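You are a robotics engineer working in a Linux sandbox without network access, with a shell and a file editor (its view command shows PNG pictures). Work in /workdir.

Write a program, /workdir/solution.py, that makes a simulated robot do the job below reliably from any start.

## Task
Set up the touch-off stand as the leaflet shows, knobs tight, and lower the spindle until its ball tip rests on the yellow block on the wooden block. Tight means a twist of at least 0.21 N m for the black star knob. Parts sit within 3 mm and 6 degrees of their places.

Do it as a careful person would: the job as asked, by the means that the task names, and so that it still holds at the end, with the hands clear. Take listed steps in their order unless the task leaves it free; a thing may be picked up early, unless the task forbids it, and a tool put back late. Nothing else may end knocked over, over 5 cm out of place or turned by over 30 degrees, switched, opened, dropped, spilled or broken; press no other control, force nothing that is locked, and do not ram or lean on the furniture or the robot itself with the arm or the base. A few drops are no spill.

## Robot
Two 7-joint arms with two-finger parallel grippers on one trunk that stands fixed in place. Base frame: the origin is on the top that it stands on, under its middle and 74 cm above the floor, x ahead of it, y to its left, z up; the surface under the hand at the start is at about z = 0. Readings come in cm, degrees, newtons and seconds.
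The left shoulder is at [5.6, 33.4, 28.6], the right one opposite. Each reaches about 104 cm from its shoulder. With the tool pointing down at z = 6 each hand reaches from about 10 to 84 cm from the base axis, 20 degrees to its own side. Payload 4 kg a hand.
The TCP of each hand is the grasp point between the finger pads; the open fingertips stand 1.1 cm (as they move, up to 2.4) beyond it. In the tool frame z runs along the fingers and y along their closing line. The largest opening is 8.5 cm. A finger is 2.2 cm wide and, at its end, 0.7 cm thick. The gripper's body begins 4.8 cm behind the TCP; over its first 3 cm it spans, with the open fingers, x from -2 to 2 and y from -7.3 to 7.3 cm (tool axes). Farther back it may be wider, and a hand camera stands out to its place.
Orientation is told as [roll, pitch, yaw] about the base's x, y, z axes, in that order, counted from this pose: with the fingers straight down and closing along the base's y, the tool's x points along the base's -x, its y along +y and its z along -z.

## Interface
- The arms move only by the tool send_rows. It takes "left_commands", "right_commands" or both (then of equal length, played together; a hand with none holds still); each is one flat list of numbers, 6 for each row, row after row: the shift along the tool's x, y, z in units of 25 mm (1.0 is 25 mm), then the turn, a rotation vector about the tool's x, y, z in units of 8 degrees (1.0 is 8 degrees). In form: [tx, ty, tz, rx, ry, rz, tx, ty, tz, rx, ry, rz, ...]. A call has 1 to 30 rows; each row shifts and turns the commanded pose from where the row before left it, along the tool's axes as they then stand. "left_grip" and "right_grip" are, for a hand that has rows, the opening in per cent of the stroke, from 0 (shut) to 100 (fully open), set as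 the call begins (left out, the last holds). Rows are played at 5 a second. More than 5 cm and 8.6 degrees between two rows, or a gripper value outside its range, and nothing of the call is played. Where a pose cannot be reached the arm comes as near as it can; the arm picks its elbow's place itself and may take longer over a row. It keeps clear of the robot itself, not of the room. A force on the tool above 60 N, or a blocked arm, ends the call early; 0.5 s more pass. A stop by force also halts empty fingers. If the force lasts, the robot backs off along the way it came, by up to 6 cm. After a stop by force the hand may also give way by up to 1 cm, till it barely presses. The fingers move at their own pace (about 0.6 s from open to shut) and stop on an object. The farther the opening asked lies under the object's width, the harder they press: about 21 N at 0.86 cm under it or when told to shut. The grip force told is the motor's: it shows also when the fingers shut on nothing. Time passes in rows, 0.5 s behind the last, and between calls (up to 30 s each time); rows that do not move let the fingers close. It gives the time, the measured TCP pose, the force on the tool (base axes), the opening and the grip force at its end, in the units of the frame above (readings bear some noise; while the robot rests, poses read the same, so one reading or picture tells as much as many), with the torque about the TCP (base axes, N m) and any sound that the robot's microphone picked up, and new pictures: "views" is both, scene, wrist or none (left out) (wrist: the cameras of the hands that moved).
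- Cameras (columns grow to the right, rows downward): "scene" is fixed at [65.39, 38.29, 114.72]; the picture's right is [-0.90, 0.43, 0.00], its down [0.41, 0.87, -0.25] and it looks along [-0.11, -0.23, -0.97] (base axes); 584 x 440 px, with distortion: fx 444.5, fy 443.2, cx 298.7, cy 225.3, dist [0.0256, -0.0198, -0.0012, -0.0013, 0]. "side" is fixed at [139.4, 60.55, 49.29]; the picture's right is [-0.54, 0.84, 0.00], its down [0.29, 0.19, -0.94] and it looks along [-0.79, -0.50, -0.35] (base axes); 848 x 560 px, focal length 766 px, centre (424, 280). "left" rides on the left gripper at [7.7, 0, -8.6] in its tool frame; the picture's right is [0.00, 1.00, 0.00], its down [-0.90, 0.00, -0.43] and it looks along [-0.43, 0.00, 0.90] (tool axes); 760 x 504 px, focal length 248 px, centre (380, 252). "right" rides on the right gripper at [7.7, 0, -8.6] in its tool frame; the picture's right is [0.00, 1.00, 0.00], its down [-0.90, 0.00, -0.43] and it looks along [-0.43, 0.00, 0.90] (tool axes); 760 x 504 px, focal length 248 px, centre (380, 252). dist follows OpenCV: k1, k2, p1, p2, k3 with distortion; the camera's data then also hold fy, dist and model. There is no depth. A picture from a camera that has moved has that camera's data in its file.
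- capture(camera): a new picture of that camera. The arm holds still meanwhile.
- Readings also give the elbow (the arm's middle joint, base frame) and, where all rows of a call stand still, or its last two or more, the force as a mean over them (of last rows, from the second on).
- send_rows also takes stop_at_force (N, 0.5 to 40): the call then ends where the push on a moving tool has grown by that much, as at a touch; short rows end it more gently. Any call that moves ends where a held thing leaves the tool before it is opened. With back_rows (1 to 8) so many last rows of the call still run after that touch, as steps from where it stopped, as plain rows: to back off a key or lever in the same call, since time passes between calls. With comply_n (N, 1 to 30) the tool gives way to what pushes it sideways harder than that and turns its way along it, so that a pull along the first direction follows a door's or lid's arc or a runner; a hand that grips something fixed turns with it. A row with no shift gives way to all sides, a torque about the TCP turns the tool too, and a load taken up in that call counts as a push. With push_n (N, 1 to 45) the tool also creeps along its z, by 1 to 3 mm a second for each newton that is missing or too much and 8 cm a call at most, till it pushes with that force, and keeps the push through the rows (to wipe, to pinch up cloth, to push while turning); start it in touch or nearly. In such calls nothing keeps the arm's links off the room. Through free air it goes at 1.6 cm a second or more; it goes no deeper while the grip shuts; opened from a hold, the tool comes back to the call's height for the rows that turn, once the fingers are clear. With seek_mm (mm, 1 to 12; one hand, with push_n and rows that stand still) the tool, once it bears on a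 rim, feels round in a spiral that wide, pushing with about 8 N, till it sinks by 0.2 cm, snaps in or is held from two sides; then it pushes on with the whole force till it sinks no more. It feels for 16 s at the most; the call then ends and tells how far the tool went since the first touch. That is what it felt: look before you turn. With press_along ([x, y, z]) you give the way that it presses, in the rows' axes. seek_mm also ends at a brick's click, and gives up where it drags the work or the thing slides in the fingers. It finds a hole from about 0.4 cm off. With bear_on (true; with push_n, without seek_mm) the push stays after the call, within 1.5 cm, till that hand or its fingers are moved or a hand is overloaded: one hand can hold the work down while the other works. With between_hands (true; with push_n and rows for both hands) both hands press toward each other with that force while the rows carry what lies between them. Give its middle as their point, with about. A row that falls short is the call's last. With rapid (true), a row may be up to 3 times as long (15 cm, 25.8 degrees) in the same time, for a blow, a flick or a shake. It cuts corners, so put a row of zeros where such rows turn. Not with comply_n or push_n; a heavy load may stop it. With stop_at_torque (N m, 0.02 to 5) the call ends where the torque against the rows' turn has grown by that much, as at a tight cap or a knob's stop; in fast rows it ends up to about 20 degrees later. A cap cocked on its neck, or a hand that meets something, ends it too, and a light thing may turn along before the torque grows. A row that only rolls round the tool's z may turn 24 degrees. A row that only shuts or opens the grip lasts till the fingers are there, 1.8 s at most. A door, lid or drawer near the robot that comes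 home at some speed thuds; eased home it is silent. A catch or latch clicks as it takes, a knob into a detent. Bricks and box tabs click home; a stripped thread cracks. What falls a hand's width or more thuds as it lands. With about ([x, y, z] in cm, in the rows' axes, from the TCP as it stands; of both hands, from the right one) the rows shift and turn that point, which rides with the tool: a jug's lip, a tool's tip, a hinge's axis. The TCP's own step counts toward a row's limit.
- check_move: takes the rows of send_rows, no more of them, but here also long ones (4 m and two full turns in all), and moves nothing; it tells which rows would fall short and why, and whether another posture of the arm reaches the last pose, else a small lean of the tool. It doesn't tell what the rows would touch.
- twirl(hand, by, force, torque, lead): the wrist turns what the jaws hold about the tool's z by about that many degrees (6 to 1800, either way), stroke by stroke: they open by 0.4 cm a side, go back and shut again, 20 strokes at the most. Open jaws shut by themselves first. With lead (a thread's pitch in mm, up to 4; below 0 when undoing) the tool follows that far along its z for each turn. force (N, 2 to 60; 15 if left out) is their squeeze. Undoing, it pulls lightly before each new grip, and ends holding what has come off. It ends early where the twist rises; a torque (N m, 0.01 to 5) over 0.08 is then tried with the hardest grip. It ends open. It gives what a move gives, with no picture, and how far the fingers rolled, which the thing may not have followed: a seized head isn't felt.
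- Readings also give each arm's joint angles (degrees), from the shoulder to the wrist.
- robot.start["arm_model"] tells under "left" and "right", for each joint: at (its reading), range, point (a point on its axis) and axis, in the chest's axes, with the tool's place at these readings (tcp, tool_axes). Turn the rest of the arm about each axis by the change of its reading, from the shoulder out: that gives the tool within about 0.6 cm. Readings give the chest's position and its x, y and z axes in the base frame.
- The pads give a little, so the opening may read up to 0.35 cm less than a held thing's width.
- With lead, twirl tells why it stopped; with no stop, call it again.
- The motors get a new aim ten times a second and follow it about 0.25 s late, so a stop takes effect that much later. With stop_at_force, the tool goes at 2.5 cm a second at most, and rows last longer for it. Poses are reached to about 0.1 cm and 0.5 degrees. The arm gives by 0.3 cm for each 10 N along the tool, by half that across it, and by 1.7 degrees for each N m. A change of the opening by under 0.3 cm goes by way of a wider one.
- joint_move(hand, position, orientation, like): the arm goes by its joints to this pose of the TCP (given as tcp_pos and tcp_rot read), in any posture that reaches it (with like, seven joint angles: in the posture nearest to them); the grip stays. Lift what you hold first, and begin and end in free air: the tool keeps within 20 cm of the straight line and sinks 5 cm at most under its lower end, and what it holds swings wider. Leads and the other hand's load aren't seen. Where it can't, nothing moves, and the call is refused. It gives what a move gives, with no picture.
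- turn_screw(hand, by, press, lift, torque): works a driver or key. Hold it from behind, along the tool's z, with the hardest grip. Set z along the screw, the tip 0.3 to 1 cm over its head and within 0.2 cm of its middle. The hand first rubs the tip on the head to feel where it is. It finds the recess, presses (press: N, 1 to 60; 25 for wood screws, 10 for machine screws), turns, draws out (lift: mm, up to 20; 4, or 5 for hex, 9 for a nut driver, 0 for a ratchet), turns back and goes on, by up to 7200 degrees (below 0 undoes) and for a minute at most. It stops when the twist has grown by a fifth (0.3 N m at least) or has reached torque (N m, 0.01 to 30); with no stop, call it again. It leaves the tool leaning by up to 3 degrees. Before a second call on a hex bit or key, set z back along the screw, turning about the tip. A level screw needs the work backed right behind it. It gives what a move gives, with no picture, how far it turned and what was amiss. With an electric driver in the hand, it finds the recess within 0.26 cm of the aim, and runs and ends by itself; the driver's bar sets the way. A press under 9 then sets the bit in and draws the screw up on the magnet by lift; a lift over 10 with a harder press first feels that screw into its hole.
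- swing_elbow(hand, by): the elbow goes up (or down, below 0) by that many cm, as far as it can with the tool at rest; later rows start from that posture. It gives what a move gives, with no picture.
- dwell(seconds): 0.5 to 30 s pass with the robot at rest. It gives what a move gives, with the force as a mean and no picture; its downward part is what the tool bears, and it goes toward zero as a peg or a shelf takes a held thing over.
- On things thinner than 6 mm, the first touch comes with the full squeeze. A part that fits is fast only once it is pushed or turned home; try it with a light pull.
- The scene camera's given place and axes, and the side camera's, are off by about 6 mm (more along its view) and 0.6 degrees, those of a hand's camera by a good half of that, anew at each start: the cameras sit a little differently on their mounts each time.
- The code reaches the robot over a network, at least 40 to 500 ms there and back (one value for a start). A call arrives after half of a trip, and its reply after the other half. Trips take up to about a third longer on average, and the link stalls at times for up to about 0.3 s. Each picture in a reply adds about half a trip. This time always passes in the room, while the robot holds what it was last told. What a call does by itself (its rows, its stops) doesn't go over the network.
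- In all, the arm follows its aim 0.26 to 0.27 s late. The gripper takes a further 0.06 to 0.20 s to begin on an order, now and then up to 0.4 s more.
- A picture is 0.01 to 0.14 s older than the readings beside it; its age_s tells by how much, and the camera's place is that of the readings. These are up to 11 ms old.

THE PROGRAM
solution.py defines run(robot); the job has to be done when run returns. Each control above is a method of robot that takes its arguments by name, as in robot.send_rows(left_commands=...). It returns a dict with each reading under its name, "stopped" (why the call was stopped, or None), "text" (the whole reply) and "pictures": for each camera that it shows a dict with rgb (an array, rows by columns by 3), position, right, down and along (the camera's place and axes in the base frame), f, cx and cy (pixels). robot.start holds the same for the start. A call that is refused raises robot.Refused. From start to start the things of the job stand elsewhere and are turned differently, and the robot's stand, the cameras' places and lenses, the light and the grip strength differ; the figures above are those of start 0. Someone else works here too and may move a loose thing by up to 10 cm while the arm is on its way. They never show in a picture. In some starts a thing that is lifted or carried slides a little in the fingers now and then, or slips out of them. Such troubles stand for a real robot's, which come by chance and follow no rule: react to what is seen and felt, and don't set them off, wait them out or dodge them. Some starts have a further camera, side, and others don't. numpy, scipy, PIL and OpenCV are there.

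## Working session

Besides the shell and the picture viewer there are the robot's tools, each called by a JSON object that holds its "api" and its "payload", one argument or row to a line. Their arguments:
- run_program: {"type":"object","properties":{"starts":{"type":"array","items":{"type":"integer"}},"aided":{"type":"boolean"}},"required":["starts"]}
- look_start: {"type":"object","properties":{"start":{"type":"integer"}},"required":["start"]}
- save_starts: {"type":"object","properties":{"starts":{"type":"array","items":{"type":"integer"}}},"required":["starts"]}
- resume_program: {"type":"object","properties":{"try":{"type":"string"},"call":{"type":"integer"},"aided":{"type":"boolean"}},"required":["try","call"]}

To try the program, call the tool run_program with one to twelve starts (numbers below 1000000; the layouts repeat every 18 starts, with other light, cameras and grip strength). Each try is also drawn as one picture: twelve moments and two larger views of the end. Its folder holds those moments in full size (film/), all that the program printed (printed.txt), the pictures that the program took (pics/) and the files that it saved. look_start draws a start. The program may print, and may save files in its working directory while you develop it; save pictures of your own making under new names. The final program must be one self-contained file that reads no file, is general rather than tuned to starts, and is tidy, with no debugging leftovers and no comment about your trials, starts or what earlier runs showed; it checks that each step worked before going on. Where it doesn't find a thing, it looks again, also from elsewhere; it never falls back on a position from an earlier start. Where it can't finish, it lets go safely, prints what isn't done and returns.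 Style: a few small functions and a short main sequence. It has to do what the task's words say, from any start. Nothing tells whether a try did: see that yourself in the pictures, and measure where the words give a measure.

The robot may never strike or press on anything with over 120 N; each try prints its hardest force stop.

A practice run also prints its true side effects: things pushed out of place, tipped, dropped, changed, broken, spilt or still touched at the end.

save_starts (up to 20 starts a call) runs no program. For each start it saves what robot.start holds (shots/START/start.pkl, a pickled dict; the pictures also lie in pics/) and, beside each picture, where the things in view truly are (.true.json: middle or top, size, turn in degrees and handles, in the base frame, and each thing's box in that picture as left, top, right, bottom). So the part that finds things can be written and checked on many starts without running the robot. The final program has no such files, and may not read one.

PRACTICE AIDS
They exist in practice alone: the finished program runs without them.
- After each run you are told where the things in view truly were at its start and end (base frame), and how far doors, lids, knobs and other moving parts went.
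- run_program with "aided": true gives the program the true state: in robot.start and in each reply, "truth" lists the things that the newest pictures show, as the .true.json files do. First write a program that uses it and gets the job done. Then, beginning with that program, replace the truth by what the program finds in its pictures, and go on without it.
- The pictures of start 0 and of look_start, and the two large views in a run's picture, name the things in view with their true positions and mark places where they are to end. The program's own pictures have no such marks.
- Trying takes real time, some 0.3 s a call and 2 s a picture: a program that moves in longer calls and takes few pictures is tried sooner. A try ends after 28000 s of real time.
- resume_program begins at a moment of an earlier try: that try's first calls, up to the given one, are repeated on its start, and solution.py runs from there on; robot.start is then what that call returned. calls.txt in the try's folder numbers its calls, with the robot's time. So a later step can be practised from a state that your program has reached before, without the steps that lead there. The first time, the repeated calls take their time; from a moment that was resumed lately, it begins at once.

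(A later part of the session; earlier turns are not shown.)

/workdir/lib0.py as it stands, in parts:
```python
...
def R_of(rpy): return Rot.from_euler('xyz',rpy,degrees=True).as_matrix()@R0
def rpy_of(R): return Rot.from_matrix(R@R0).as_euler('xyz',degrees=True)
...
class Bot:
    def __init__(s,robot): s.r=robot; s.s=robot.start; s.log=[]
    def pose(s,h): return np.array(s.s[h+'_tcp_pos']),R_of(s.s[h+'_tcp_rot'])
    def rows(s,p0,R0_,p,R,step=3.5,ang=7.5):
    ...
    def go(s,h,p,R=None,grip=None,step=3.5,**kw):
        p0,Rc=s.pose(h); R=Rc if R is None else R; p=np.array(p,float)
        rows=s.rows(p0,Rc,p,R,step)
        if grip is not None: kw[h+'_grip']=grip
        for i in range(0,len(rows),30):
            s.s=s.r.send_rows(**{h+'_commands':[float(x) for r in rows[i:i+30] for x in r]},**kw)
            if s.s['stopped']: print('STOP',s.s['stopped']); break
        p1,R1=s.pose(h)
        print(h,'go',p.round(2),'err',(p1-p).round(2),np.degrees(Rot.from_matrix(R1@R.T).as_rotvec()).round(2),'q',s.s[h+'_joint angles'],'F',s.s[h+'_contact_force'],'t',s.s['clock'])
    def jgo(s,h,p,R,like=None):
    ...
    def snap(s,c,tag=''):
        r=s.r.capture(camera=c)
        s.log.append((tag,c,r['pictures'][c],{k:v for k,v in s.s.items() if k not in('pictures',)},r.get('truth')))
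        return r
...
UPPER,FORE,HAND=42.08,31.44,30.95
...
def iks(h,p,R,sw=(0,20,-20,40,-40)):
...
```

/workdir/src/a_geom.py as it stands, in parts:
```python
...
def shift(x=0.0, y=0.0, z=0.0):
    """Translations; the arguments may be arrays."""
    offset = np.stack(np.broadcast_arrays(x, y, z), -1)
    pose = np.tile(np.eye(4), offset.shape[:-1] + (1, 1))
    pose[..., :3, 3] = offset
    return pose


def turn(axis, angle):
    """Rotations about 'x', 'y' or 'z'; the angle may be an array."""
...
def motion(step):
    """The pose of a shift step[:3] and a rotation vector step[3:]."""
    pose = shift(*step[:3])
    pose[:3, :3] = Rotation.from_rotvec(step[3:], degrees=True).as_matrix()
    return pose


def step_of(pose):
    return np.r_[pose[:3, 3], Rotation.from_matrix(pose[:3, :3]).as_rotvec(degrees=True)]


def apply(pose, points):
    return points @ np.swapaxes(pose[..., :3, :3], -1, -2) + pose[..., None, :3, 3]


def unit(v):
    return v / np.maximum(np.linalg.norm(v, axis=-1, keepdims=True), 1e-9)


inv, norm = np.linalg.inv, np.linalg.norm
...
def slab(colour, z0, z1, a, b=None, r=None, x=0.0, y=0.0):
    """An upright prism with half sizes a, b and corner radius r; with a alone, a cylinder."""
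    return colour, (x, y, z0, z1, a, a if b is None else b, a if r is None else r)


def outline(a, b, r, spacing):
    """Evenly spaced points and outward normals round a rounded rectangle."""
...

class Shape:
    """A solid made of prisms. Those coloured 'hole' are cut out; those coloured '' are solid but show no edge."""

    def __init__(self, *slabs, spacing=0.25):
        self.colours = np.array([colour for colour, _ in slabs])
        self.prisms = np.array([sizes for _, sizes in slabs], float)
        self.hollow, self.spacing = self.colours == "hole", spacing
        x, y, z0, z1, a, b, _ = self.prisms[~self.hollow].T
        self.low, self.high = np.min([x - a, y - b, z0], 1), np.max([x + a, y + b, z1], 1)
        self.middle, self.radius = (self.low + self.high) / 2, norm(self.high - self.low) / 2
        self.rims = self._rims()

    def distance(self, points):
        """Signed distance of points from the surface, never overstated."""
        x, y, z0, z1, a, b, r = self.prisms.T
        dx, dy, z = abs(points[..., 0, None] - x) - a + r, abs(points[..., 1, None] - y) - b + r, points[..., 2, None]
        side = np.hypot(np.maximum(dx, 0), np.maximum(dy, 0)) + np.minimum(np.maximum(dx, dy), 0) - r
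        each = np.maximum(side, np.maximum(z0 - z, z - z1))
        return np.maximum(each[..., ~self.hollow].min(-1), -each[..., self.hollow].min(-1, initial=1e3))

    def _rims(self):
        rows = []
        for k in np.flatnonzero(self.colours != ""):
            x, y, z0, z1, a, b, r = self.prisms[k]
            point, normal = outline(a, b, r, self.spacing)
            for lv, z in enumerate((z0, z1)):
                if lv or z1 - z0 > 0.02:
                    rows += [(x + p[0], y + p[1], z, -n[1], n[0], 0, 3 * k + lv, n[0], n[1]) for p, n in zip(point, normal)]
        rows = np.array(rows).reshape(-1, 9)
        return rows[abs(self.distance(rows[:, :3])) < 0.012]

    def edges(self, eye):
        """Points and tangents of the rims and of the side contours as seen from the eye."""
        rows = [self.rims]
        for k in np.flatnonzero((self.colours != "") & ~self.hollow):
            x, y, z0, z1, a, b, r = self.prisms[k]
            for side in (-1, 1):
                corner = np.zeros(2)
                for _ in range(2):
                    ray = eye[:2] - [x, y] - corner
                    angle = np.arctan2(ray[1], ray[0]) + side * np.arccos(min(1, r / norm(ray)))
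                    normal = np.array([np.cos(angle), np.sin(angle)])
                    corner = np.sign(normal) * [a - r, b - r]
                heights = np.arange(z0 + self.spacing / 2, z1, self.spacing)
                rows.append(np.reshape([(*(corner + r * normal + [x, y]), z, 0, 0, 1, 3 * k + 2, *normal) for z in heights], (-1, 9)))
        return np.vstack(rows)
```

View /workdir/tmp/a.png

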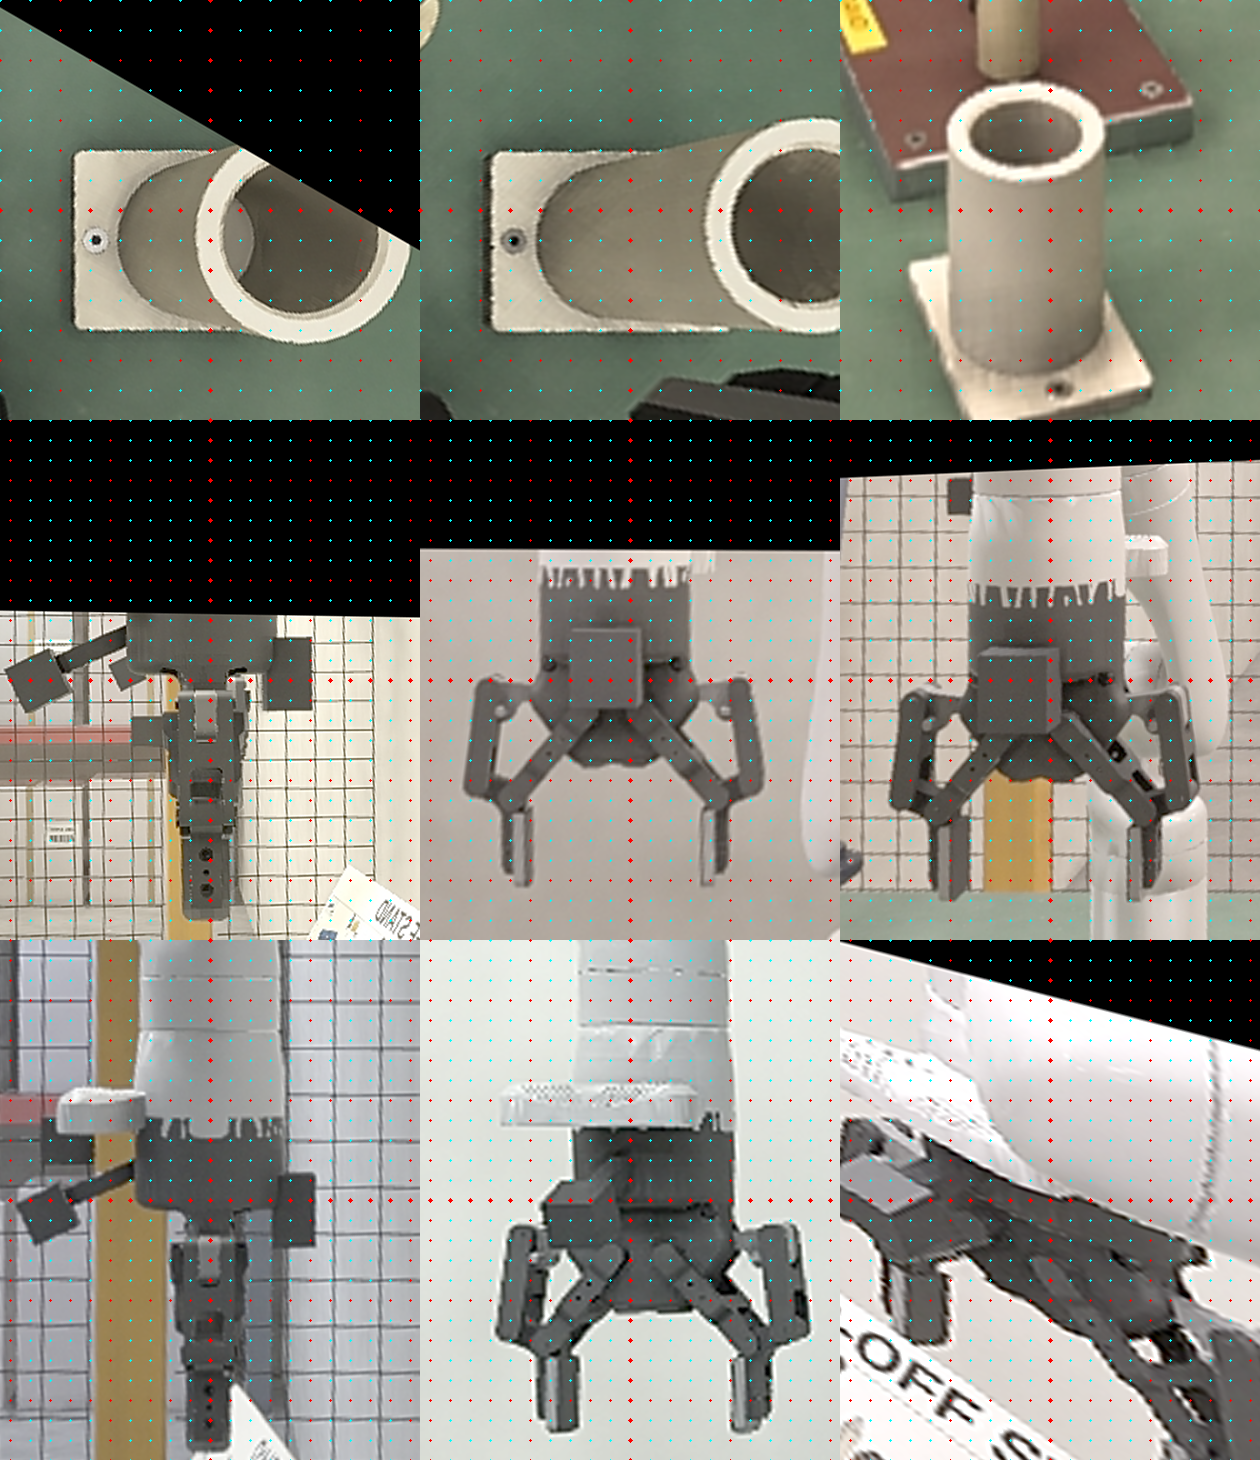

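```bash
cd /workdir
cat > lib1.py <<'E'
import time,pickle
exec(open('/workdir/src/a_geom.py').read())
from lib0 import iks,rpy_of,R_of
DOWN=np.diag([-1.,1,-1,1])
def ext(w): return 1.1+np.sqrt(5.75**2-(3.7-(8.5-w)/2)**2)-4.4
class H:
    def __init__(s,robot,h,log): s.r,s.h,s.s,s.log=robot,h,robot.start,log; s.cmd=s.pose(); s.t0=time.time()
    def pose(s):
        T=shift(*s.s[s.h+'_tcp_pos']); T[:3,:3]=R_of(s.s[s.h+'_tcp_rot']); return T
    def rep(s,tag):
        e=step_of(inv(s.cmd)@s.pose()); h=s.h
        print(f"{tag:10s} t{s.s['clock']:.0f}/{time.time()-s.t0:.0f} p{s.s[h+'_tcp_pos']} e{e.round(2).tolist()} q{np.round(s.s[h+'_joint angles']).astype(int).tolist()} F{s.s[h+'_contact_force']} M{s.s[h+'_moment']} w{s.s[h+'_grip_width']}/{s.s[h+'_gripper_force']}",s.s['stopped'] or '',[l for l in s.s['text'].split('\n') if ':' not in l or 'sound' in l or 'heard' in l] or '')
    def go(s,T,tag='',w=None,step=4.,ang=8.,rest=0,**kw):
        st=step_of(inv(s.cmd)@T); n=max(1,int(np.ceil(max(norm(st[:3])/step,norm(st[3:])/ang))))
        P=[s.cmd@motion(st*i/n) for i in range(n+1)]
        rows=[step_of(inv(a)@b)/[2.5,2.5,2.5,8,8,8] for a,b in zip(P,P[1:])]+[np.zeros(6)]*rest
        if w is not None: kw[s.h+'_grip']=w/8.5*100
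        s.cmd=T
        for i in range(0,len(rows),30):
            s.s=s.r.send_rows(**{s.h+'_commands':np.ravel(rows[i:i+30]).tolist()},**kw)
            if s.s['stopped']: break
        if tag or s.s['stopped']: s.rep(tag)
        if s.s['stopped']: s.cmd=s.pose()
    def jgo(s,T,tag=''):
        q0=np.array(s.s[s.h+'_joint angles']); q=min(iks(s.h,T[:3,3],T[:3,:3]),key=lambda x:x[0]*200+abs(x[1]-q0)@[1,1,1,1,1,1,.3])[1]
        s.s=s.r.joint_move(hand=s.h,position=T[:3,3].tolist(),orientation=rpy_of(T[:3,:3]).tolist(),like=q.tolist()); s.cmd=T; s.rep(tag)
    def snap(s,tag,c=None):
        r=s.r.capture(camera=c or s.h); s.log.append((tag,c or s.h,r['pictures'][c or s.h],{k:v for k,v in s.s.items() if k!='pictures'},r.get('truth')))
        pickle.dump(s.log,open('log.pkl','wb')); return r.get('truth')
E
cat > solution.py <<'E'
import sys; sys.path.insert(0,'/workdir')
from lib1 import *
def run(robot):
    log=[]; L=H(robot,'left',log); L.jgo(shift(30,22,50)@DOWN)
    h=H(robot,'right',log); S=shift(59.97,-9.53)
    def tool(x,y,z,yaw,tilt=0): return shift(x,y,z)@turn('z',yaw)@DOWN@turn('y',tilt)
    def up(T,z): T=T.copy(); T[2,3]=z; return T
    def show(tag,key):
        print('   ',[(t['centre'],t['yaw'],t['tilt']) for t in h.snap(tag) if key in t['name']])
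    def pick(G,w,key,z=20):
        h.go(up(G,z),w=min(8.5,w+2)); h.go(shift(z=3)@G); h.go(G,'at '+key,step=1,stop_at_force=10); h.snap('open '+key)
        h.go(G,'shut',w=0); show('shut '+key,key); h.go(up(G,z),'lift',rest=2); show('lift '+key,key)
    def put(P,w,key,z=20,hov=2,release=True):
        h.go(up(P,z)); h.go(shift(z=hov)@P,'hover',rest=2); show('hover '+key,key)
        h.go(shift(z=-.4)@P,'down',step=.3,stop_at_force=6); print('    dz',round(h.pose()[2,3]-P[2,3],2))
        if release: h.go(h.cmd,'open',w=min(8.5,w+1.5)); h.go(up(h.cmd,z)); show('done '+key,key)
    h.go(tool(45,-27,30,-90))
    g=shift(-1.8,0,2.3+ext(5.4))@turn('z',180)@DOWN
    pick(shift(53.65,-32.73)@turn('z',-175.7+180)@g@shift(x=0),5.4,'wooden')
    put(S@shift(z=1.4)@g,5.4,'wooden')
    g=shift(0,0,.8+ext(4))@turn('z',180)@DOWN
    pick(shift(54.2,1.3)@turn('z',-14)@g,4,'yellow'); put(S@shift(z=5)@g,4,'yellow')
    g=shift(0,0,.25+ext(5.4))@turn('z',180)@DOWN
    pick(shift(29.3,-8.9)@turn('z',98)@g,5.4,'bridge',22); put(S@shift(z=11.7)@g,5.4,'bridge',22,3.3)
    g=shift(0,0,1.1+ext(3))@turn('z',180)@DOWN
    pick(shift(65,1.15)@turn('z',-3)@g,3,'knob',22); put(S@shift(-8.8,0,13.3)@g,3,'knob',22,2,False)
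    for i in range(3):
        h.s=robot.twirl(hand='right',by=720,lead=1.25,torque=.3,force=20); print(h.s['text'].split('\n')[-3:],[k for k in h.s if 'left' not in k and 'right' not in k]); h.rep('twirl'); h.cmd=h.pose(); show('twirl','knob')
    h.go(up(h.cmd,22),w=5)
    g=shift(0,0,2.35+ext(5.1))@turn('z',180)@DOWN
    h.go(tool(55,-15,22,-150))
    pick(shift(58.6,-24.1)@g,5.1,'bushing',22); put(S@shift(z=11.1)@turn('z',90)@g,5.1,'bushing',22,3)
    X=shift(68.48,-19.24,1.83)@turn('z',-4)@turn('y',90)@shift(z=-6.4)
    c=apply(X,np.array([[0,0,9.6]]))[0]
    G=shift(*c)@turn('z',-4)@DOWN@turn('y',30)@shift(z=-1.4)
    print(G.round(2))
E
python3 - <<'E'
import sys; sys.path.insert(0,'/workdir')
from lib1 import *
G=shift(71.7,-19.4,1.83)@turn('z',-4)@DOWN@turn('y',10); print(G.round(2)); print(iks('right',G[:3,3],G[:3,:3])[:1])
E
```

```text
[[-9.80e-01  7.00e-02 -1.70e-01  7.17e+01]
 [ 7.00e-02  1.00e+00  1.00e-02 -1.94e+01]
 [ 1.70e-01  0.00e+00 -9.80e-01  1.83e+00]
 [ 0.00e+00  0.00e+00  0.00e+00  1.00e+00]]
[(np.float64(0.0), array([ 10.54260445,  78.31296022,  -0.        ,  20.4396383 ,
        -2.49939293,  90.93229227, 165.62847191]))]
```

```bash
cd /workdir; python3 - <<'E'
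s=open('solution.py').read()
s=s[:s.index("    G=shift(*c)")]+'''    G=shift(c[0],c[1],2.7)@turn('z',-4)@DOWN
    h.go(tool(60,-20,24,-90)); h.go(tool(66,-20,22,-4))
    pick(G,3.7,'spindle',16)
    g=inv(X)@G
    P=[S@shift(z=7.4)@turn('z',a)@g for a in range(0,360,10)]
    P=max(P,key=lambda T:T[:3,2]@[.17,.98,0])
    h.go(up(h.cmd,30)@shift(x=10)); h.jgo(up(P,30),'turned'); show('turned','spindle')
    h.go(shift(z=5)@P,'in',step=1,stop_at_force=8); show('in','spindle')
    h.go(shift(z=-.6)@P,'down',step=.4,stop_at_force=6); print('    dz',round(h.pose()[2,3]-P[2,3],2))
    h.go(h.cmd,'open',w=5.5); h.go(h.cmd@shift(z=-8)); show('done','spindle'); h.go(up(h.cmd,30))
'''
open('solution.py','w').write(s)
E
```

```text
(no output)
```

{"api": "run_program", "payload": {
  "starts": [3],
  "aided": true
}}

```text
start 3: the program crashed; ended at 119 s after 94 calls; force stops 0; side effects: to spindle is still touched; picture: runs/004_start3/film.png
truly, at the start (base frame, cm): small wooden block middle [53.7, -32.7, 2.1], turned -176.0 degrees; yellow setting block middle [54.2, 1.3, 1.2], turned -14.0 degrees; blue bridge middle [29.3, -8.9, 0.8], turned 98.0 degrees; brass guide bushing middle [58.6, -24.1, 1.6], turned -4.0 degrees; bench spindle middle [68.5, -19.2, 1.8], turned 86.0 degrees; black star knob middle [96.4, 0.3, 1.2], turned -19.0 degrees; black star knob middle [65.0, 1.2, 1.2], turned -3.0 degrees; touch-off leaflet middle [58.9, 16.6, 13.3], turned 2.0 degrees
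truly, at the end (base frame, cm): small wooden block middle [60.0, -9.5, 3.5], turned -180.0 degrees; yellow setting block middle [54.2, 1.3, 1.2], turned -14.0 degrees; blue bridge middle [29.3, -8.9, 0.8], turned 98.0 degrees; brass guide bushing middle [59.9, -9.5, 6.8], turned 84.0 degrees; bench spindle middle [58.5, -18.5, 29.0], turned 87.0 degrees; black star knob middle [96.4, 0.3, 1.2], turned -19.0 degrees; black star knob middle [65.0, 1.2, 1.2], turned -3.0 degrees; touch-off leaflet middle [58.9, 16.6, 13.3], turned 2.0 degrees
, -0.01, 0.0, 0.1, -0.3] q[153, -64, 86, 77, 66, 99, -53] F[0.3, -0.6, -2.9] M[-0.01, 0.03, -0.01] w5.07/28.6  
    [([58.6, -24.1, 19.1], -4.0, 0)]
hover      t99/153 p[59.9, -9.42, 18.79] e[0.11, -0.07, -0.25, 0.0, -0.1, 0.1] q[173, -69, 89, 66, 71, 99, 29] F[0.2, -0.4, -1.3] M[0.0, 0.04, 0.03] w5.07/28.8  
    [([59.9, -9.3, 15.9], 85.0, 0)]
down       t102/159 p[59.89, -9.55, 15.17] e[-0.02, -0.08, -0.03, 0.0, -0.1, 0.1] q[172, -72, 91, 69, 73, 96, 28] F[-0.1, -0.4, -0.3] M[-0.01, 0.04, 0.01] w5.07/28.3  
    dz -0.37
open       t103/160 p[59.9, -9.55, 15.16] e[-0.02, -0.07, -0.02, -0.1, -0.1, -0.2] q[172, -72, 91, 69, 73, 96, 28] F[-0.2, -0.2, -0.8] M[-0.02, 0.03, -0.01] w6.64/0.1  
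    [([59.9, -9.5, 6.8], 84.0, 7)]
at spindle t113/172 p[71.67, -19.42, 2.77] e[0.01, 0.04, -0.07, -0.1, 0.0, -0.2] q[170, -85, 94, 50, 83, 90, 137] F[-0.3, -0.7, 0.9] M[-0.01, 0.01, -0.01] w5.69/0.1  
shut       t115/175 p[71.69, -19.43, 2.88] e[-0.02, 0.03, -0.18, 0.1, -0.1, -0.2] q[170, -85, 94, 50, 83, 90, 137] F[-0.6, 0.4, 2.8] M[0.03, -0.01, -0.03] w3.52/28.7  
    [([68.4, -19.2, 1.8], 86.0, 90)]
lift       t117/179 p[71.48, -19.48, 16.1] e[0.19, -0.03, -0.1, 0.1, -0.2, -0.2] q[173, -74, 92, 41, 79, 101, 142] F[-0.2, 0.4, -3.2] M[-0.01, -0.08, 0.0] w3.52/29.2  
    [([68.2, -19.3, 15.0], 87.0, 89)]
solution.py:41: UserWarning: Gimbal lock detected. Setting third angle to zero since it is not possible to uniquely determine all angles.
  h.go(up(h.cmd,30)@shift(x=10)); h.jgo(up(P,30),'turned'); show('turned','spindle')
Traceback (most recent call last):
  File "solution.py", line 41, in run
    h.go(up(h.cmd,30)@shift(x=10)); h.jgo(up(P,30),'turned'); show('turned','spindle')
                                    ~~~~~^^^^^^^^^^^^^^^^^^^
  File "/workdir/lib1.py", line 26, in jgo
    s.s=s.r.joint_move(hand=s.h,position=T[:3,3].tolist(),orientation=rpy_of(T[:3,:3]).tolist(),like=q.tolist()); s.cmd=T; s.rep(tag)
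        ~~~~~~~~~~~~~~^^^^^^^^^^^^^^^^^^^^^^^^^^^^^^^^^^^^^^^^^^^^^^^^^^^^^^^^^^^^^^^^^^^^^^^^^^^^^^^^^^^^^^^^^^
Refused: it found no way there; nothing moved
```

```bash
cd /workdir; head -n 62 runs/004_start3/printed.txt | sed 's/, /,/g' | cut -c1-330
```

```text
           t2/1 p[29.95,21.98,49.97] e[0.05,-0.02,0.03,-0.2,-0.3,-0.1] q[23,-5,-1,75,0,109,156] F[-1.1,0.4,-0.1] M[-0.03,-0.01,-0.01] w8.51/0.1  
at wooden  t11/9 p[51.71,-32.81,4.34] e[-0.14,-0.07,-0.01,0.1,-0.1,0.1] q[155,-46,145,104,38,42,-26] F[-0.5,-0.1,0.8] M[0.01,-0.01,-0.01] w7.39/0.1  
shut       t13/14 p[51.73,-32.83,4.38] e[-0.12,-0.04,-0.05,0.1,0.0,0.1] q[155,-45,145,105,38,42,-26] F[-0.8,0.0,0.9] M[0.09,-0.37,0.0] w5.41/28.5  
    [([53.7,-32.7,2.1],-176.0,0)]
lift       t16/18 p[51.95,-32.68,20.13] e[0.11,-0.18,-0.13,0.1,0.0,0.1] q[148,-32,134,94,25,64,-17] F[0.3,0.1,-0.5] M[-0.02,0.03,-0.02] w5.41/28.7  
    [([53.9,-32.5,17.8],-176.0,0)]
hover      t20/27 p[58.12,-9.45,7.85] e[-0.05,-0.08,-0.12,0.1,-0.3,-0.1] q[175,-61,123,78,52,69,-57] F[-0.6,-0.2,-0.8] M[0.01,0.07,-0.03] w5.41/28.3  
    [([60.1,-9.4,5.5],-180.0,0)]
down       t22/33 p[58.11,-9.48,5.8] e[-0.06,-0.05,-0.47,0.1,-0.1,-0.1] q[175,-62,124,79,53,67,-58] F[0.5,-0.2,-0.2] M[-0.03,-0.11,0.01] w5.41/29.2 stopped in row 9 (right hand): the force on the tool changed by as much as was asked; the commanded pose now lies on the row's line,as far along as the tool got 
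    dz 0.07
open       t24/35 p[58.11,-9.48,5.79] e[0.0,0.0,0.01,-0.0,0.0,0.0] q[175,-62,124,79,53,67,-58] F[-0.3,-0.4,0.1] M[0.0,0.01,-0.01] w6.95/0.0  
    [([60.1,-9.5,3.5],-180.0,0)]
at yellow  t30/43 p[56.93,-7.05,7.16] e[4.67,7.44,-4.1,-2.37,0.5,-9.69] q[175,-74,100,77,73,87,-74] F[-1.8,-0.1,7.2] M[-0.23,0.12,-0.03] w5.88/3.3 stopped in row 2 (right hand): the force on the tool changed by as much as was asked; the commanded pose now lies on the row's line,as far along as the tool got 
shut       t32/47 p[57.01,-5.82,7.79] e[4.45,6.23,-4.73,-1.01,1.27,-7.99] q[175,-80,89,77,82,94,-79] F[0.4,-3.2,27.5] M[-0.18,0.01,0.11] w0.0/21.6  
    [([54.2,1.3,1.2],-14.0,0)]
lift       t33/50 p[56.8,-6.01,10.75] e[4.29,6.46,9.25,-0.97,0.57,-7.6] q[175,-74,94,76,74,91,-77] F[-0.6,-0.3,-0.4] M[0.02,-0.01,-0.02] w0.0/21.9  
    [([54.2,1.3,1.2],-14.0,0)]
hover      t36/55 p[63.86,-16.03,3.71] e[3.89,6.5,6.35,-0.73,1.05,-7.49] q[166,-81,96,73,81,87,-50] F[-18.0,-4.5,45.8] M[0.1,-0.06,-0.09] w0.0/21.8  
    [([54.2,1.3,1.2],-14.0,0)]
down       t38/58 p[63.81,-16.01,3.75] e[3.84,6.48,3.91,-0.72,1.25,-7.69] q[165,-81,96,73,81,87,-50] F[-2.7,-0.8,5.3] M[-0.02,0.0,0.0] w0.0/21.9 stopped in row 3 (right hand): the force on the tool changed by as much as was asked; the commanded pose now lies on the row's line,as far along as the tool got 
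    dz -4.31
open       t39/59 p[63.91,-16.37,3.81] e[0.05,0.37,-0.05,0.09,0.1,0.3] q[165,-81,96,73,81,87,-50] F[0.6,-4.8,2.2] M[0.21,0.01,-0.01] w5.48/0.1  
    [([54.2,1.3,1.2],-14.0,0)]
at bridge  t47/70 p[29.42,-8.92,4.3] e[-0.04,0.12,-2.02,0.3,0.1,0.1] q[175,-75,91,128,79,80,-25] F[-0.8,0.4,-0.7] M[0.0,0.01,0.02] w7.49/0.1  
shut       t49/73 p[29.43,-8.92,4.3] e[-0.04,0.13,-2.02,0.2,0.1,0.1] q[175,-75,91,128,79,80,-25] F[-0.4,-0.4,0.0] M[-0.02,-0.03,0.01] w0.01/23.5  
    [([29.3,-8.9,0.8],98.0,0)]
lift       t51/77 p[29.69,-9.1,23.98] e[-0.25,0.36,-1.98,0.2,0.1,0.1] q[170,-57,68,112,52,95,-12] F[0.3,-0.2,-0.1] M[0.01,-0.03,0.0] w0.01/23.8  
    [([29.3,-8.9,0.8],98.0,0)]
hover      t56/84 p[60.07,-9.68,19.11] e[0.1,0.15,-1.83,0.0,-0.2,0.0] q[174,-62,103,65,60,91,-56] F[-0.1,-0.3,0.0] M[0.01,-0.04,-0.01] w0.01/23.1  
    [([29.3,-8.9,0.8],98.0,0)]
down       t60/89 p[60.17,-9.73,15.33] e[0.2,0.2,-1.75,0.0,-0.2,0.1] q[173,-65,104,68,61,88,-57] F[0.5,-0.6,0.5] M[-0.04,0.03,0.04] w0.01/23.4  
    dz 1.35
open       t61/91 p[60.27,-9.77,15.36] e[0.3,0.24,-1.78,0.0,-0.2,0.0] q[173,-65,104,68,61,88,-57] F[0.9,-0.3,-0.1] M[-0.03,-0.02,-0.05] w6.93/0.0  
    [([29.3,-8.9,0.8],98.0,0)]
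at knob    t66/99 p[60.37,-9.07,7.59] e[-4.09,10.45,-4.12,-0.11,-0.2,-3.0] q[173,-74,101,72,71,85,-62] F[-0.1,-0.6,0.0] M[-0.06,-0.03,-0.02] w5.01/0.4 stopped in row 2 (right hand): the force on the tool changed by as much as was asked; the commanded pose now lies on the row's line,as far along as the tool got 
shut       t68/102 p[61.44,-7.14,7.88] e[-3.12,8.46,-4.41,0.2,-0.1,-1.9] q[175,-81,90,67,81,94,-64] F[-9.4,-4.1,21.1] M[-0.1,0.22,0.02] w0.0/18.8  
    [([96.4,0.3,1.2],-19.0,0),([65.0,1.2,1.2],-3.0,0)]
lift       t70/106 p[61.66,-7.33,10.35] e[-2.89,8.64,11.65,0.4,-0.01,-1.9] q[175,-76,93,66,76,92,-62] F[-0.1,0.0,0.6] M[-0.02,0.03,0.0] w0.0/20.3 stopped in row 3 (right hand): the held thing left the tool; the commanded pose is now the measured one 
    [([96.4,0.3,1.2],-19.0,0),([65.0,1.2,1.2],-3.0,0)]
hover      t73/112 p[51.27,-9.6,18.73] e[0.1,0.07,0.04,-0.2,-0.0,0.3] q[168,-66,86,85,66,95,-76] F[0.4,-0.8,-0.6] M[0.0,0.0,0.03] w0.0/20.1  
    [([96.4,0.3,1.2],-19.0,0),([65.0,1.2,1.2],-3.0,0)]
down       t76/116 p[51.26,-9.52,16.58] e[0.09,-0.01,-0.21,-0.2,-0.0,0.3] q[168,-68,88,87,68,93,-76] F[-0.2,0.3,0.5] M[-0.01,-0.03,0.01] w0.0/20.4 stopped in row 8 (right hand): the force on the tool changed by as much as was asked; the commanded pose now lies on the row's line,as far along as the tool got 
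    dz -0.19
['fingers rolled: 0.0','strokes: 0','stopped: the jaws are shut,and hold nothing'] ['stopped','text','clock','chest position','chest axes','fingers rolled','strokes','truth','pictures']
twirl      t78/118 p[51.26,-9.52,16.58] e[0.0,0.0,0.0,-0.0,0.0,0.0] q[168,-68,88,87,68,93,-76] F[0.9,0.4,-0.2] M[0.03,0.01,-0.04] w0.0/20.0 the jaws are shut,and hold nothing 
    [([96.4,0.3,1.2],-19.0,0),([65.0,1.2,1.2],-3.0,0)]
['fingers rolled: 0.0','strokes: 0','stopped: the jaws are shut,and hold nothing'] ['stopped','text','clock','chest position','chest axes','fingers rolled','strokes','truth','pictures']
twirl      t80/122 p[51.26,-9.52,16.58] e[0.0,0.0,0.0,-0.0,0.0,0.0] q[168,-68,88,87,68,93,-76] F[-0.7,0.4,0.5] M[-0.04,0.01,-0.01] w0.0/20.1 the jaws are shut,and hold nothing 
    [([96.4,0.3,1.2],-19.0,0),([65.0,1.2,1.2],-3.0,0)]
['fingers rolled: 0.0','strokes: 0','stopped: the jaws are shut,and hold nothing'] ['stopped','text','clock','chest position','chest axes','fingers rolled','strokes','truth','pictures']
twirl      t82/126 p[51.26,-9.52,16.58] e[0.0,0.0,0.0,-0.0,0.0,0.0] q[168,-68,88,87,68,93,-76] F[-0.7,0.0,-0.3] M[-0.01,-0.01,0.0] w0.0/20.2 the jaws are shut,and hold nothing 
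    [([96.4,0.3,1.2],-19.0,0),([65.0,1.2,1.2],-3.0,0)]
at bushing t90/135 p[58.55,-24.08,4.42] e[-0.05,-0.02,0.02,-0.1,-0.1,-0.3] q[152,-78,96,89,78,84,-59] F[0.2,-0.1,0.2] M[-0.01,-0.01,-0.02] w7.18/0.1  
shut       t92/139 p[58.56,-24.08,4.46] e[-0.04,-0.02,-0.02,-0.1,0.1,-0.3] q[152,-78,96,89,78,84,-59] F[1.0,0.5,0.2] M[-0.03,0.05,0.02] w5.07/28.6  
    [([58.6,-24.1,1.6],-4.0,0)]
lift       t94/144 p[58.54,-24.11,22.01] e[-0.06,0.01,-0.01,0.0,0.1,-0.3] q[153,-64,86,77,66,99,-53] F[0.3,-0.6,-2.9] M[-0.01,0.03,-0.01] w5.07/28.6  
    [([58.6,-24.1,19.1],-4.0,0)]
hover      t99/153 p[59.9,-9.42,18.79] e[0.11,-0.07,-0.25,0.0,-0.1,0.1] q[173,-69,89,66,71,99,29] F[0.2,-0.4,-1.3] M[0.0,0.04,0.03] w5.07/28.8  
    [([59.9,-9.3,15.9],85.0,0)]
down       t102/159 p[59.89,-9.55,15.17] e[-0.02,-0.08,-0.03,0.0,-0.1,0.1] q[172,-72,91,69,73,96,28] F[-0.1,-0.4,-0.3] M[-0.01,0.04,0.01] w5.07/28.3  
    dz -0.37
open       t103/160 p[59.9,-9.55,15.16] e[-0.02,-0.07,-0.02,-0.1,-0.1,-0.2] q[172,-72,91,69,73,96,28] F[-0.2,-0.2,-0.8] M[-0.02,0.03,-0.01] w6.64/0.1  
```

```bash
cd /workdir
cat > tmp/q.py <<'E'
import pickle,numpy as np
SG={'left':np.array([-1,1,1,1,1,1,1]),'right':np.array([1,1,-1,1,-1,1,-1])}
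for i in list(range(18)):
    s=pickle.load(open(f'shots/{i}/start.pkl','rb'))
    print(i,*[str((s[h+'_joint angles']*SG[h]).round().astype(int).tolist()).replace(' ','')+str(np.round(s[h+'_elbow']).astype(int).tolist()).replace(' ','') for h in SG])
E
python3 tmp/q.py
```

```text
0 [41,28,-88,91,28,88,132][20,46,66] [34,11,6,77,-1,92,-140][13,-29,70]
1 [56,33,-90,92,33,88,145][17,52,64] [20,22,19,77,-7,82,-142][21,-28,68]
2 [56,24,-81,88,24,88,155][15,47,67] [23,12,19,86,-4,82,-138][14,-30,70]
3 [-18,12,-26,84,5,85,136][14,31,70] [118,-31,-74,102,-29,88,-132][17,-51,65]
4 [-36,32,-10,47,5,102,136][24,20,64] [16,14,-48,93,10,78,146][16,-31,69]
5 [-15,35,-26,58,15,90,142][29,27,63] [94,-23,-60,94,-20,98,-146][8,-49,67]
6 [-36,26,-1,59,0,96,143][21,23,66] [111,-31,-65,99,-28,94,-133][15,-53,65]
7 [40,38,-88,84,38,93,135][25,50,62] [46,13,-8,87,2,80,-142][13,-27,70]
8 [-11,8,-28,87,4,86,141][12,33,71] [30,-2,-3,92,0,90,-153][5,-34,70]
9 [-111,-31,79,92,31,93,149][15,53,65] [49,22,-1,73,0,84,-132][17,-21,67]
10 [-120,-33,71,101,31,91,128][18,52,64] [16,24,24,80,-10,79,-140][22,-29,67]
11 [-1,22,-41,81,14,83,139][21,33,68] [-37,30,74,82,-29,89,-144][22,-46,66]
12 [-37,30,69,84,-28,85,-148][24,21,65] [26,12,16,85,-4,83,-138][14,-29,70]
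13 [-28,16,62,92,-14,81,-144][17,28,69] [48,23,0,69,0,88,-131][17,-21,68]
14 [-18,34,-20,62,11,86,145][29,26,64] [26,-1,2,90,0,91,-152][5,-34,71]
15 [-118,-35,84,98,35,87,142][18,53,63] [33,27,8,62,-4,92,-140][22,-23,66]
16 [-15,22,-24,79,9,81,141][21,30,67] [121,-32,-73,101,-31,89,-129][18,-51,65]
17 [-8,23,24,79,-9,80,-165][23,31,68] [20,10,21,89,-4,82,-139][13,-31,70]
```

{"api": "save_starts", "payload": {
  "starts": [18,19,20,21,22,23,24,25,26,27,28,29,30,31,32,33,34,35,44,62]
}}

```text
shots/18: start.pkl, pics/000_scene.true.json, pics/000_right.true.json, pics/000_left.true.json, pics/000_side.true.json
shots/19: start.pkl, pics/000_scene.true.json, pics/000_right.true.json, pics/000_left.true.json, pics/000_side.true.json
shots/20: start.pkl, pics/000_scene.true.json, pics/000_right.true.json, pics/000_left.true.json, pics/000_side.true.json
shots/21: start.pkl, pics/000_scene.true.json, pics/000_right.true.json, pics/000_left.true.json, pics/000_side.true.json
shots/22: start.pkl, pics/000_scene.true.json, pics/000_right.true.json, pics/000_left.true.json, pics/000_side.true.json
shots/23: start.pkl, pics/000_scene.true.json, pics/000_right.true.json, pics/000_left.true.json, pics/000_side.true.json
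shots/24: start.pkl, pics/000_scene.true.json, pics/000_right.true.json, pics/000_left.true.json, pics/000_side.true.json
shots/25: start.pkl, pics/000_scene.true.json, pics/000_right.true.json, pics/000_left.true.json, pics/000_side.true.json
shots/26: start.pkl, pics/000_scene.true.json, pics/000_right.true.json, pics/000_left.true.json, pics/000_side.true.json
shots/27: start.pkl, pics/000_scene.true.json, pics/000_right.true.json, pics/000_left.true.json, pics/000_side.true.json
shots/28: start.pkl, pics/000_scene.true.json, pics/000_right.true.json, pics/000_left.true.json, pics/000_side.true.json
shots/29: start.pkl, pics/000_scene.true.json, pics/000_right.true.json, pics/000_left.true.json, pics/000_side.true.json
shots/30: start.pkl, pics/000_scene.true.json, pics/000_right.true.json, pics/000_left.true.json, pics/000_side.true.json
shots/31: start.pkl, pics/000_scene.true.json, pics/000_right.true.json, pics/000_left.true.json, pics/000_side.true.json
shots/32: start.pkl, pics/000_scene.true.json, pics/000_right.true.json, pics/000_left.true.json, pics/000_side.true.json
shots/33: start.pkl, pics/000_scene.true.json, pics/000_right.true.json, pics/000_left.true.json, pics/000_side.true.json
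shots/34: start.pkl, pics/000_scene.true.json, pics/000_right.true.json, pics/000_left.true.json, pics/000_side.true.json
shots/35: start.pkl, pics/000_scene.true.json, pics/000_right.true.json, pics/000_left.true.json, pics/000_side.true.json
shots/44: start.pkl, pics/000_scene.true.json, pics/000_right.true.json, pics/000_left.true.json, pics/000_side.true.json
shots/62: start.pkl, pics/000_scene.true.json, pics/000_right.true.json, pics/000_left.true.json, pics/000_side.true.json
```

```bash
cd /workdir; python3 -c "
import json,glob,pickle
def load(i):
    d={}
    for f in glob.glob(f'shots/{i}/pics/*.true.json'):
        for t in json.load(open(f))['things']: d[(t['name'],tuple(t['centre']))]=t
    return d
for i in list(range(18,36))+[44,62]:
    a,b=load(i%18),load(i); s=pickle.load(open(f'shots/{i}/start.pkl','rb')); s0=pickle.load(open(f'shots/{i%18}/start.pkl','rb'))
    print(i,list(s['pictures']),s['pictures']['scene']['position'],s['left_tcp_pos']==s0['left_tcp_pos'],[(k[0][:12],k[1],b[k]['tilt']) for k in b if k not in a])
"
```

```text
18 ['scene', 'right', 'left', 'side'] [ 72.42  39.76 113.58] False []
19 ['scene', 'right', 'left', 'side'] [ 47.59  54.37 145.93] False [('small wooden', (68.0, 20.2, 2.1), 0), ('blue bridge', (85.5, 0.2, 0.8), 0), ('brass guide ', (20.8, -10.8, 1.6), 0), ('bench spindl', (48.8, 7.3, 3.2), 90)]
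20 ['scene', 'right', 'left', 'side'] [ 48.87   6.16 112.92] False []
21 ['scene', 'right', 'left', 'side'] [ 60.62 -53.61 111.02] False []
22 ['scene', 'right', 'left', 'side'] [ 57.22 -39.21 116.36] False []
23 ['scene', 'right', 'left', 'side'] [ 35.51 -36.86 112.52] False []
24 ['scene', 'right', 'left', 'side'] [ 48.29 -33.49 104.45] False [('small wooden', (52.4, -22.2, 2.1), 0)]
25 ['scene', 'right', 'left', 'side'] [ 75.04  64.72 145.72] False [('yellow setti', (70.0, 32.8, 1.2), 0), ('blue bridge', (90.6, 4.0, 0.8), 0), ('brass guide ', (19.2, -0.9, 1.6), 0)]
26 ['scene', 'right', 'left', 'side'] [ 53.03 -44.74 104.67] False [('small wooden', (68.1, -22.7, 2.1), 0)]
27 ['scene', 'right', 'left', 'side'] [  0.68   6.52 111.25] False []
28 ['scene', 'right', 'left', 'side'] [ 82.99  34.68 113.44] False [('yellow setti', (80.6, 23.6, 1.2), 0), ('blue bridge', (91.8, 6.7, 0.8), 0)]
29 ['scene', 'right', 'left', 'side'] [ 53.24  -5.03 147.15] False [('touch-off le', (54.9, -18.3, 13.3), 0)]
30 ['scene', 'right', 'left', 'side'] [ 52.64  37.41 121.48] False [('small wooden', (72.5, 25.1, 2.1), 0), ('yellow setti', (74.6, 11.8, 1.2), 0), ('blue bridge', (88.4, -0.1, 0.8), 0), ('brass guide ', (17.6, -1.7, 1.6), 0), ('black star k', (31.4, -6.3, 1.2), 0), ('touch-off le', (55.5, -20.2, 13.3), 0)]
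31 ['scene', 'right', 'left', 'side'] [-10.69   3.91 113.49] False []
32 ['scene', 'right', 'left', 'side'] [ -7.02   4.9  118.21] False []
33 ['scene', 'right', 'left', 'side'] [-10.89 -11.32 108.58] False []
34 ['scene', 'right', 'left', 'side'] [ 50.26 -45.74 112.33] False []
35 ['scene', 'right', 'left', 'side'] [ 79.72  18.66 115.23] False []
44 ['scene', 'right', 'left', 'side'] [ 60.2  -32.75 107.32] False []
62 ['scene', 'right', 'left', 'side'] [ 72.66 -36.06 105.7 ] False []
```

```bash
cd /workdir; python3 - <<'E'
s=open('src/a_geom.py').read()
s=s[:s.index('class Shape:')]+'''class Shape:
    """A solid made of prisms, painted in their order. A 'hole' is cut out; an 'any' prism has no set look."""

    def __init__(self, *slabs):
        self.colours = np.array([colour for colour, _ in slabs])
        self.prisms = np.array([sizes for _, sizes in slabs], np.float32)
        self.hollow, self.painted = self.colours == "hole", ~np.isin(self.colours, ("hole", "any"))
        x, y, z0, z1, a, b, _ = self.prisms[~self.hollow].T
        self.low, self.high = np.min([x - a, y - b, z0], 1), np.max([x + a, y + b, z1], 1)
        self.middle, self.radius = (self.low + self.high) / 2, norm(self.high - self.low) / 2
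        self.spacing = 0.1 + self.radius / 60
        self.rims = np.vstack([self.rim(prism, z) for prism in self.prisms[self.colours != "any"] for z in prism[2:4]])
        self.rims = self.rims[abs(self.distance(self.rims[:, :3])) < 0.006]

    def distances(self, points):
        """Signed distance of points from each prism."""
        x, y, z0, z1, a, b, r = self.prisms.T
        px, py, pz = np.moveaxis(points.astype(np.float32), -1, 0)[..., None]
        dx, dy, dz = abs(px - x) - (a - r), abs(py - y) - (b - r), np.maximum(z0 - pz, pz - z1)
        side = np.sqrt(np.maximum(dx, 0) ** 2 + np.maximum(dy, 0) ** 2) + np.minimum(np.maximum(dx, dy), 0) - r
        return np.sqrt(np.maximum(side, 0) ** 2 + np.maximum(dz, 0) ** 2) + np.minimum(np.maximum(side, dz), 0)

    def distance(self, points):
        each = self.distances(points)
        return np.maximum(each[..., ~self.hollow].min(-1), -each[..., self.hollow].min(-1, initial=1e3))

    def rim(self, prism, z):
        """Points and tangents round a prism's end; a hole's ends lie just outside the solid that it cuts."""
        x, y, _, _, a, b, r = prism
        point, normal = outline(a, b, r, self.spacing)
        return np.c_[point + [x, y], np.full(len(point), round(z, 2)), -normal[:, 1], normal[:, 0], np.zeros(len(point))]

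    def edges(self, eye):
        """Points and tangents of the rims and side contours that can be seen from the eye."""
        rows = [self.rims]
        for (x, y, z0, z1, a, b, r), side in itertools.product(self.prisms[self.painted], (-1, 1)):
            corner = np.zeros(2)
            for _ in range(2):
                ray = eye[:2] - [x, y] - corner
                angle = np.arctan2(ray[1], ray[0]) + side * np.arccos(min(1, r / norm(ray)))
                normal = np.array([np.cos(angle), np.sin(angle)])
                corner = np.sign(normal) * [a - r, b - r]
            heights = np.arange(z0 + self.spacing / 2, z1, self.spacing)
            rows.append(np.reshape([(*(corner + r * normal + [x, y]), z, 0, 0, 1) for z in heights], (-1, 6)))
        rows = np.vstack(rows)
        sight = rows[:, None, :3] + unit(eye - rows[:, None, :3]) * np.geomspace(0.1, self.radius, 16)[:, None]
        return rows[self.distance(sight).min(1) > -0.012]

    def cast(self, eyes, count=260):
        """Rays from each eye at and around the shape: a point on each, and its colour ('around' for a near miss)."""
        pad = 0.6 + self.radius / 12
        spread = np.arange(count)[:, None] * [0.8192, 0.6710, 0.5497] % 1
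        aims = self.low - pad + spread * (self.high - self.low + 2 * pad)
        rays = unit(aims - eyes[:, None])
        points, nearest = aims - rays * (((aims - self.middle) * rays).sum(-1, keepdims=True) + self.radius), np.inf
        for _ in range(22):
            gap = np.clip(self.distance(points), 0, self.radius)
            points, nearest = points + rays * gap[..., None], np.minimum(nearest, gap)
        touched = (self.distances(points) < 0.06) & ~self.hollow
        colours = self.colours[len(self.colours) - 1 - touched[..., ::-1].argmax(-1)]
        hit = nearest < 0.05
        return np.where(hit[..., None], points, aims), np.where(hit, colours, np.where(nearest > pad / 4, "around", "any"))
'''
open('src/a_geom.py','w').write(s)
E
cat > src/b_models.py <<'E'


BOTH = (-1, 1)
PLATE_TOP, PIN_X, POST_X, POST_TOP = 1.4, 4.7, 8.8, 11.7
STAND = Shape(
    slab("plate", 0, PLATE_TOP, 13.5, 6, 0.2),
    slab("yellow", PLATE_TOP - 0.02, PLATE_TOP, 6.05, 0.7, 0.02, y=-4.95),
    *[slab("white", PLATE_TOP - 0.02, PLATE_TOP, 0.43, x=12.3 * i, y=4.8 * j) for i in BOTH for j in BOTH],
    *[slab("any", PLATE_TOP, PLATE_TOP + 1.3, 0.42, x=PIN_X * i) for i in BOTH],
    *[slab("cream", PLATE_TOP, POST_TOP, 1.2, x=POST_X * i) for i in BOTH],
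    *[slab("steel", POST_TOP, POST_TOP + 1.2, 0.59, x=POST_X * i) for i in BOTH],
    *[slab("steel", POST_TOP, POST_TOP + 2.55, 0.35, x=POST_X * i) for i in BOTH])
HOLDER = Shape(slab("white", 0, 0.6, 4.15, 3, 0.3), slab("cream", 0.6, 8, 2.65), slab("hole", 1, 8.004, 1.95))
LEAFLET = Shape(slab("white", -0.1, 0, 21, 14.85, 0.02))
WOOD = Shape(slab("wood", 0, 3.6, 6, 2.7, 0.2), slab("black", 3.6, 4.1, 5.98, 2.68, 0.2), slab("hole", 3.6, 4.104, 3.08, 2.08, 0.05),
             *[slab("hole", -0.004, 4.104, 0.48, x=PIN_X * i) for i in BOTH])
YELLOW = Shape(slab("yellow", 0, 1.73, 3, 2, 0.6), slab("any", 1.7, 2.1, 2.75, 1.75, 0.5), slab("yellow", 2.38, 2.4, 2.6, 1.6, 0.45),
               slab("black", 2.38, 2.4, 2.15, 1.2, 0.5), slab("yellow", 2.38, 2.4, 1.92, 0.97, 0.3))
BRIDGE = Shape(slab("blue", 0, 1.6, 10.28, 2.68, 0.2), slab("hole", -0.004, 1.604, 2.2),
               *[slab("hole", -0.004, 1.604, 0.66, x=POST_X * i) for i in BOTH])
BUSHING = Shape(slab("yellow", 0, 2.2, 2.13), slab("yellow", 2.2, 3.1, 2.52), slab("hole", -0.004, 3.104, 1.88),
                slab("hole", 2.95, 3.104, 2.04))
KNOB = Shape(slab("yellow", 0, 1.3, 0.9), slab("black", 1.3, 2.37, 1.38),
             *[slab("black", 1.3, 2.37, 0.44, x=1.18 * np.cos(a), y=1.18 * np.sin(a)) for a in np.radians(range(0, 360, 60))])
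SPINDLE = Shape(slab("red", 0.05, 0.58, 0.3), slab("any", 0.5, 2.2, 0.1), slab("black", 2.2, 3.25, 0.81), slab("any", 3.25, 4.2, 1.25),
                slab("steel", 4.2, 11.17, 1.8), slab("red", 9.8, 10.58, 1.82), slab("black", 11.17, 12.72, 1.81))
E
```

```text
(no output)
```

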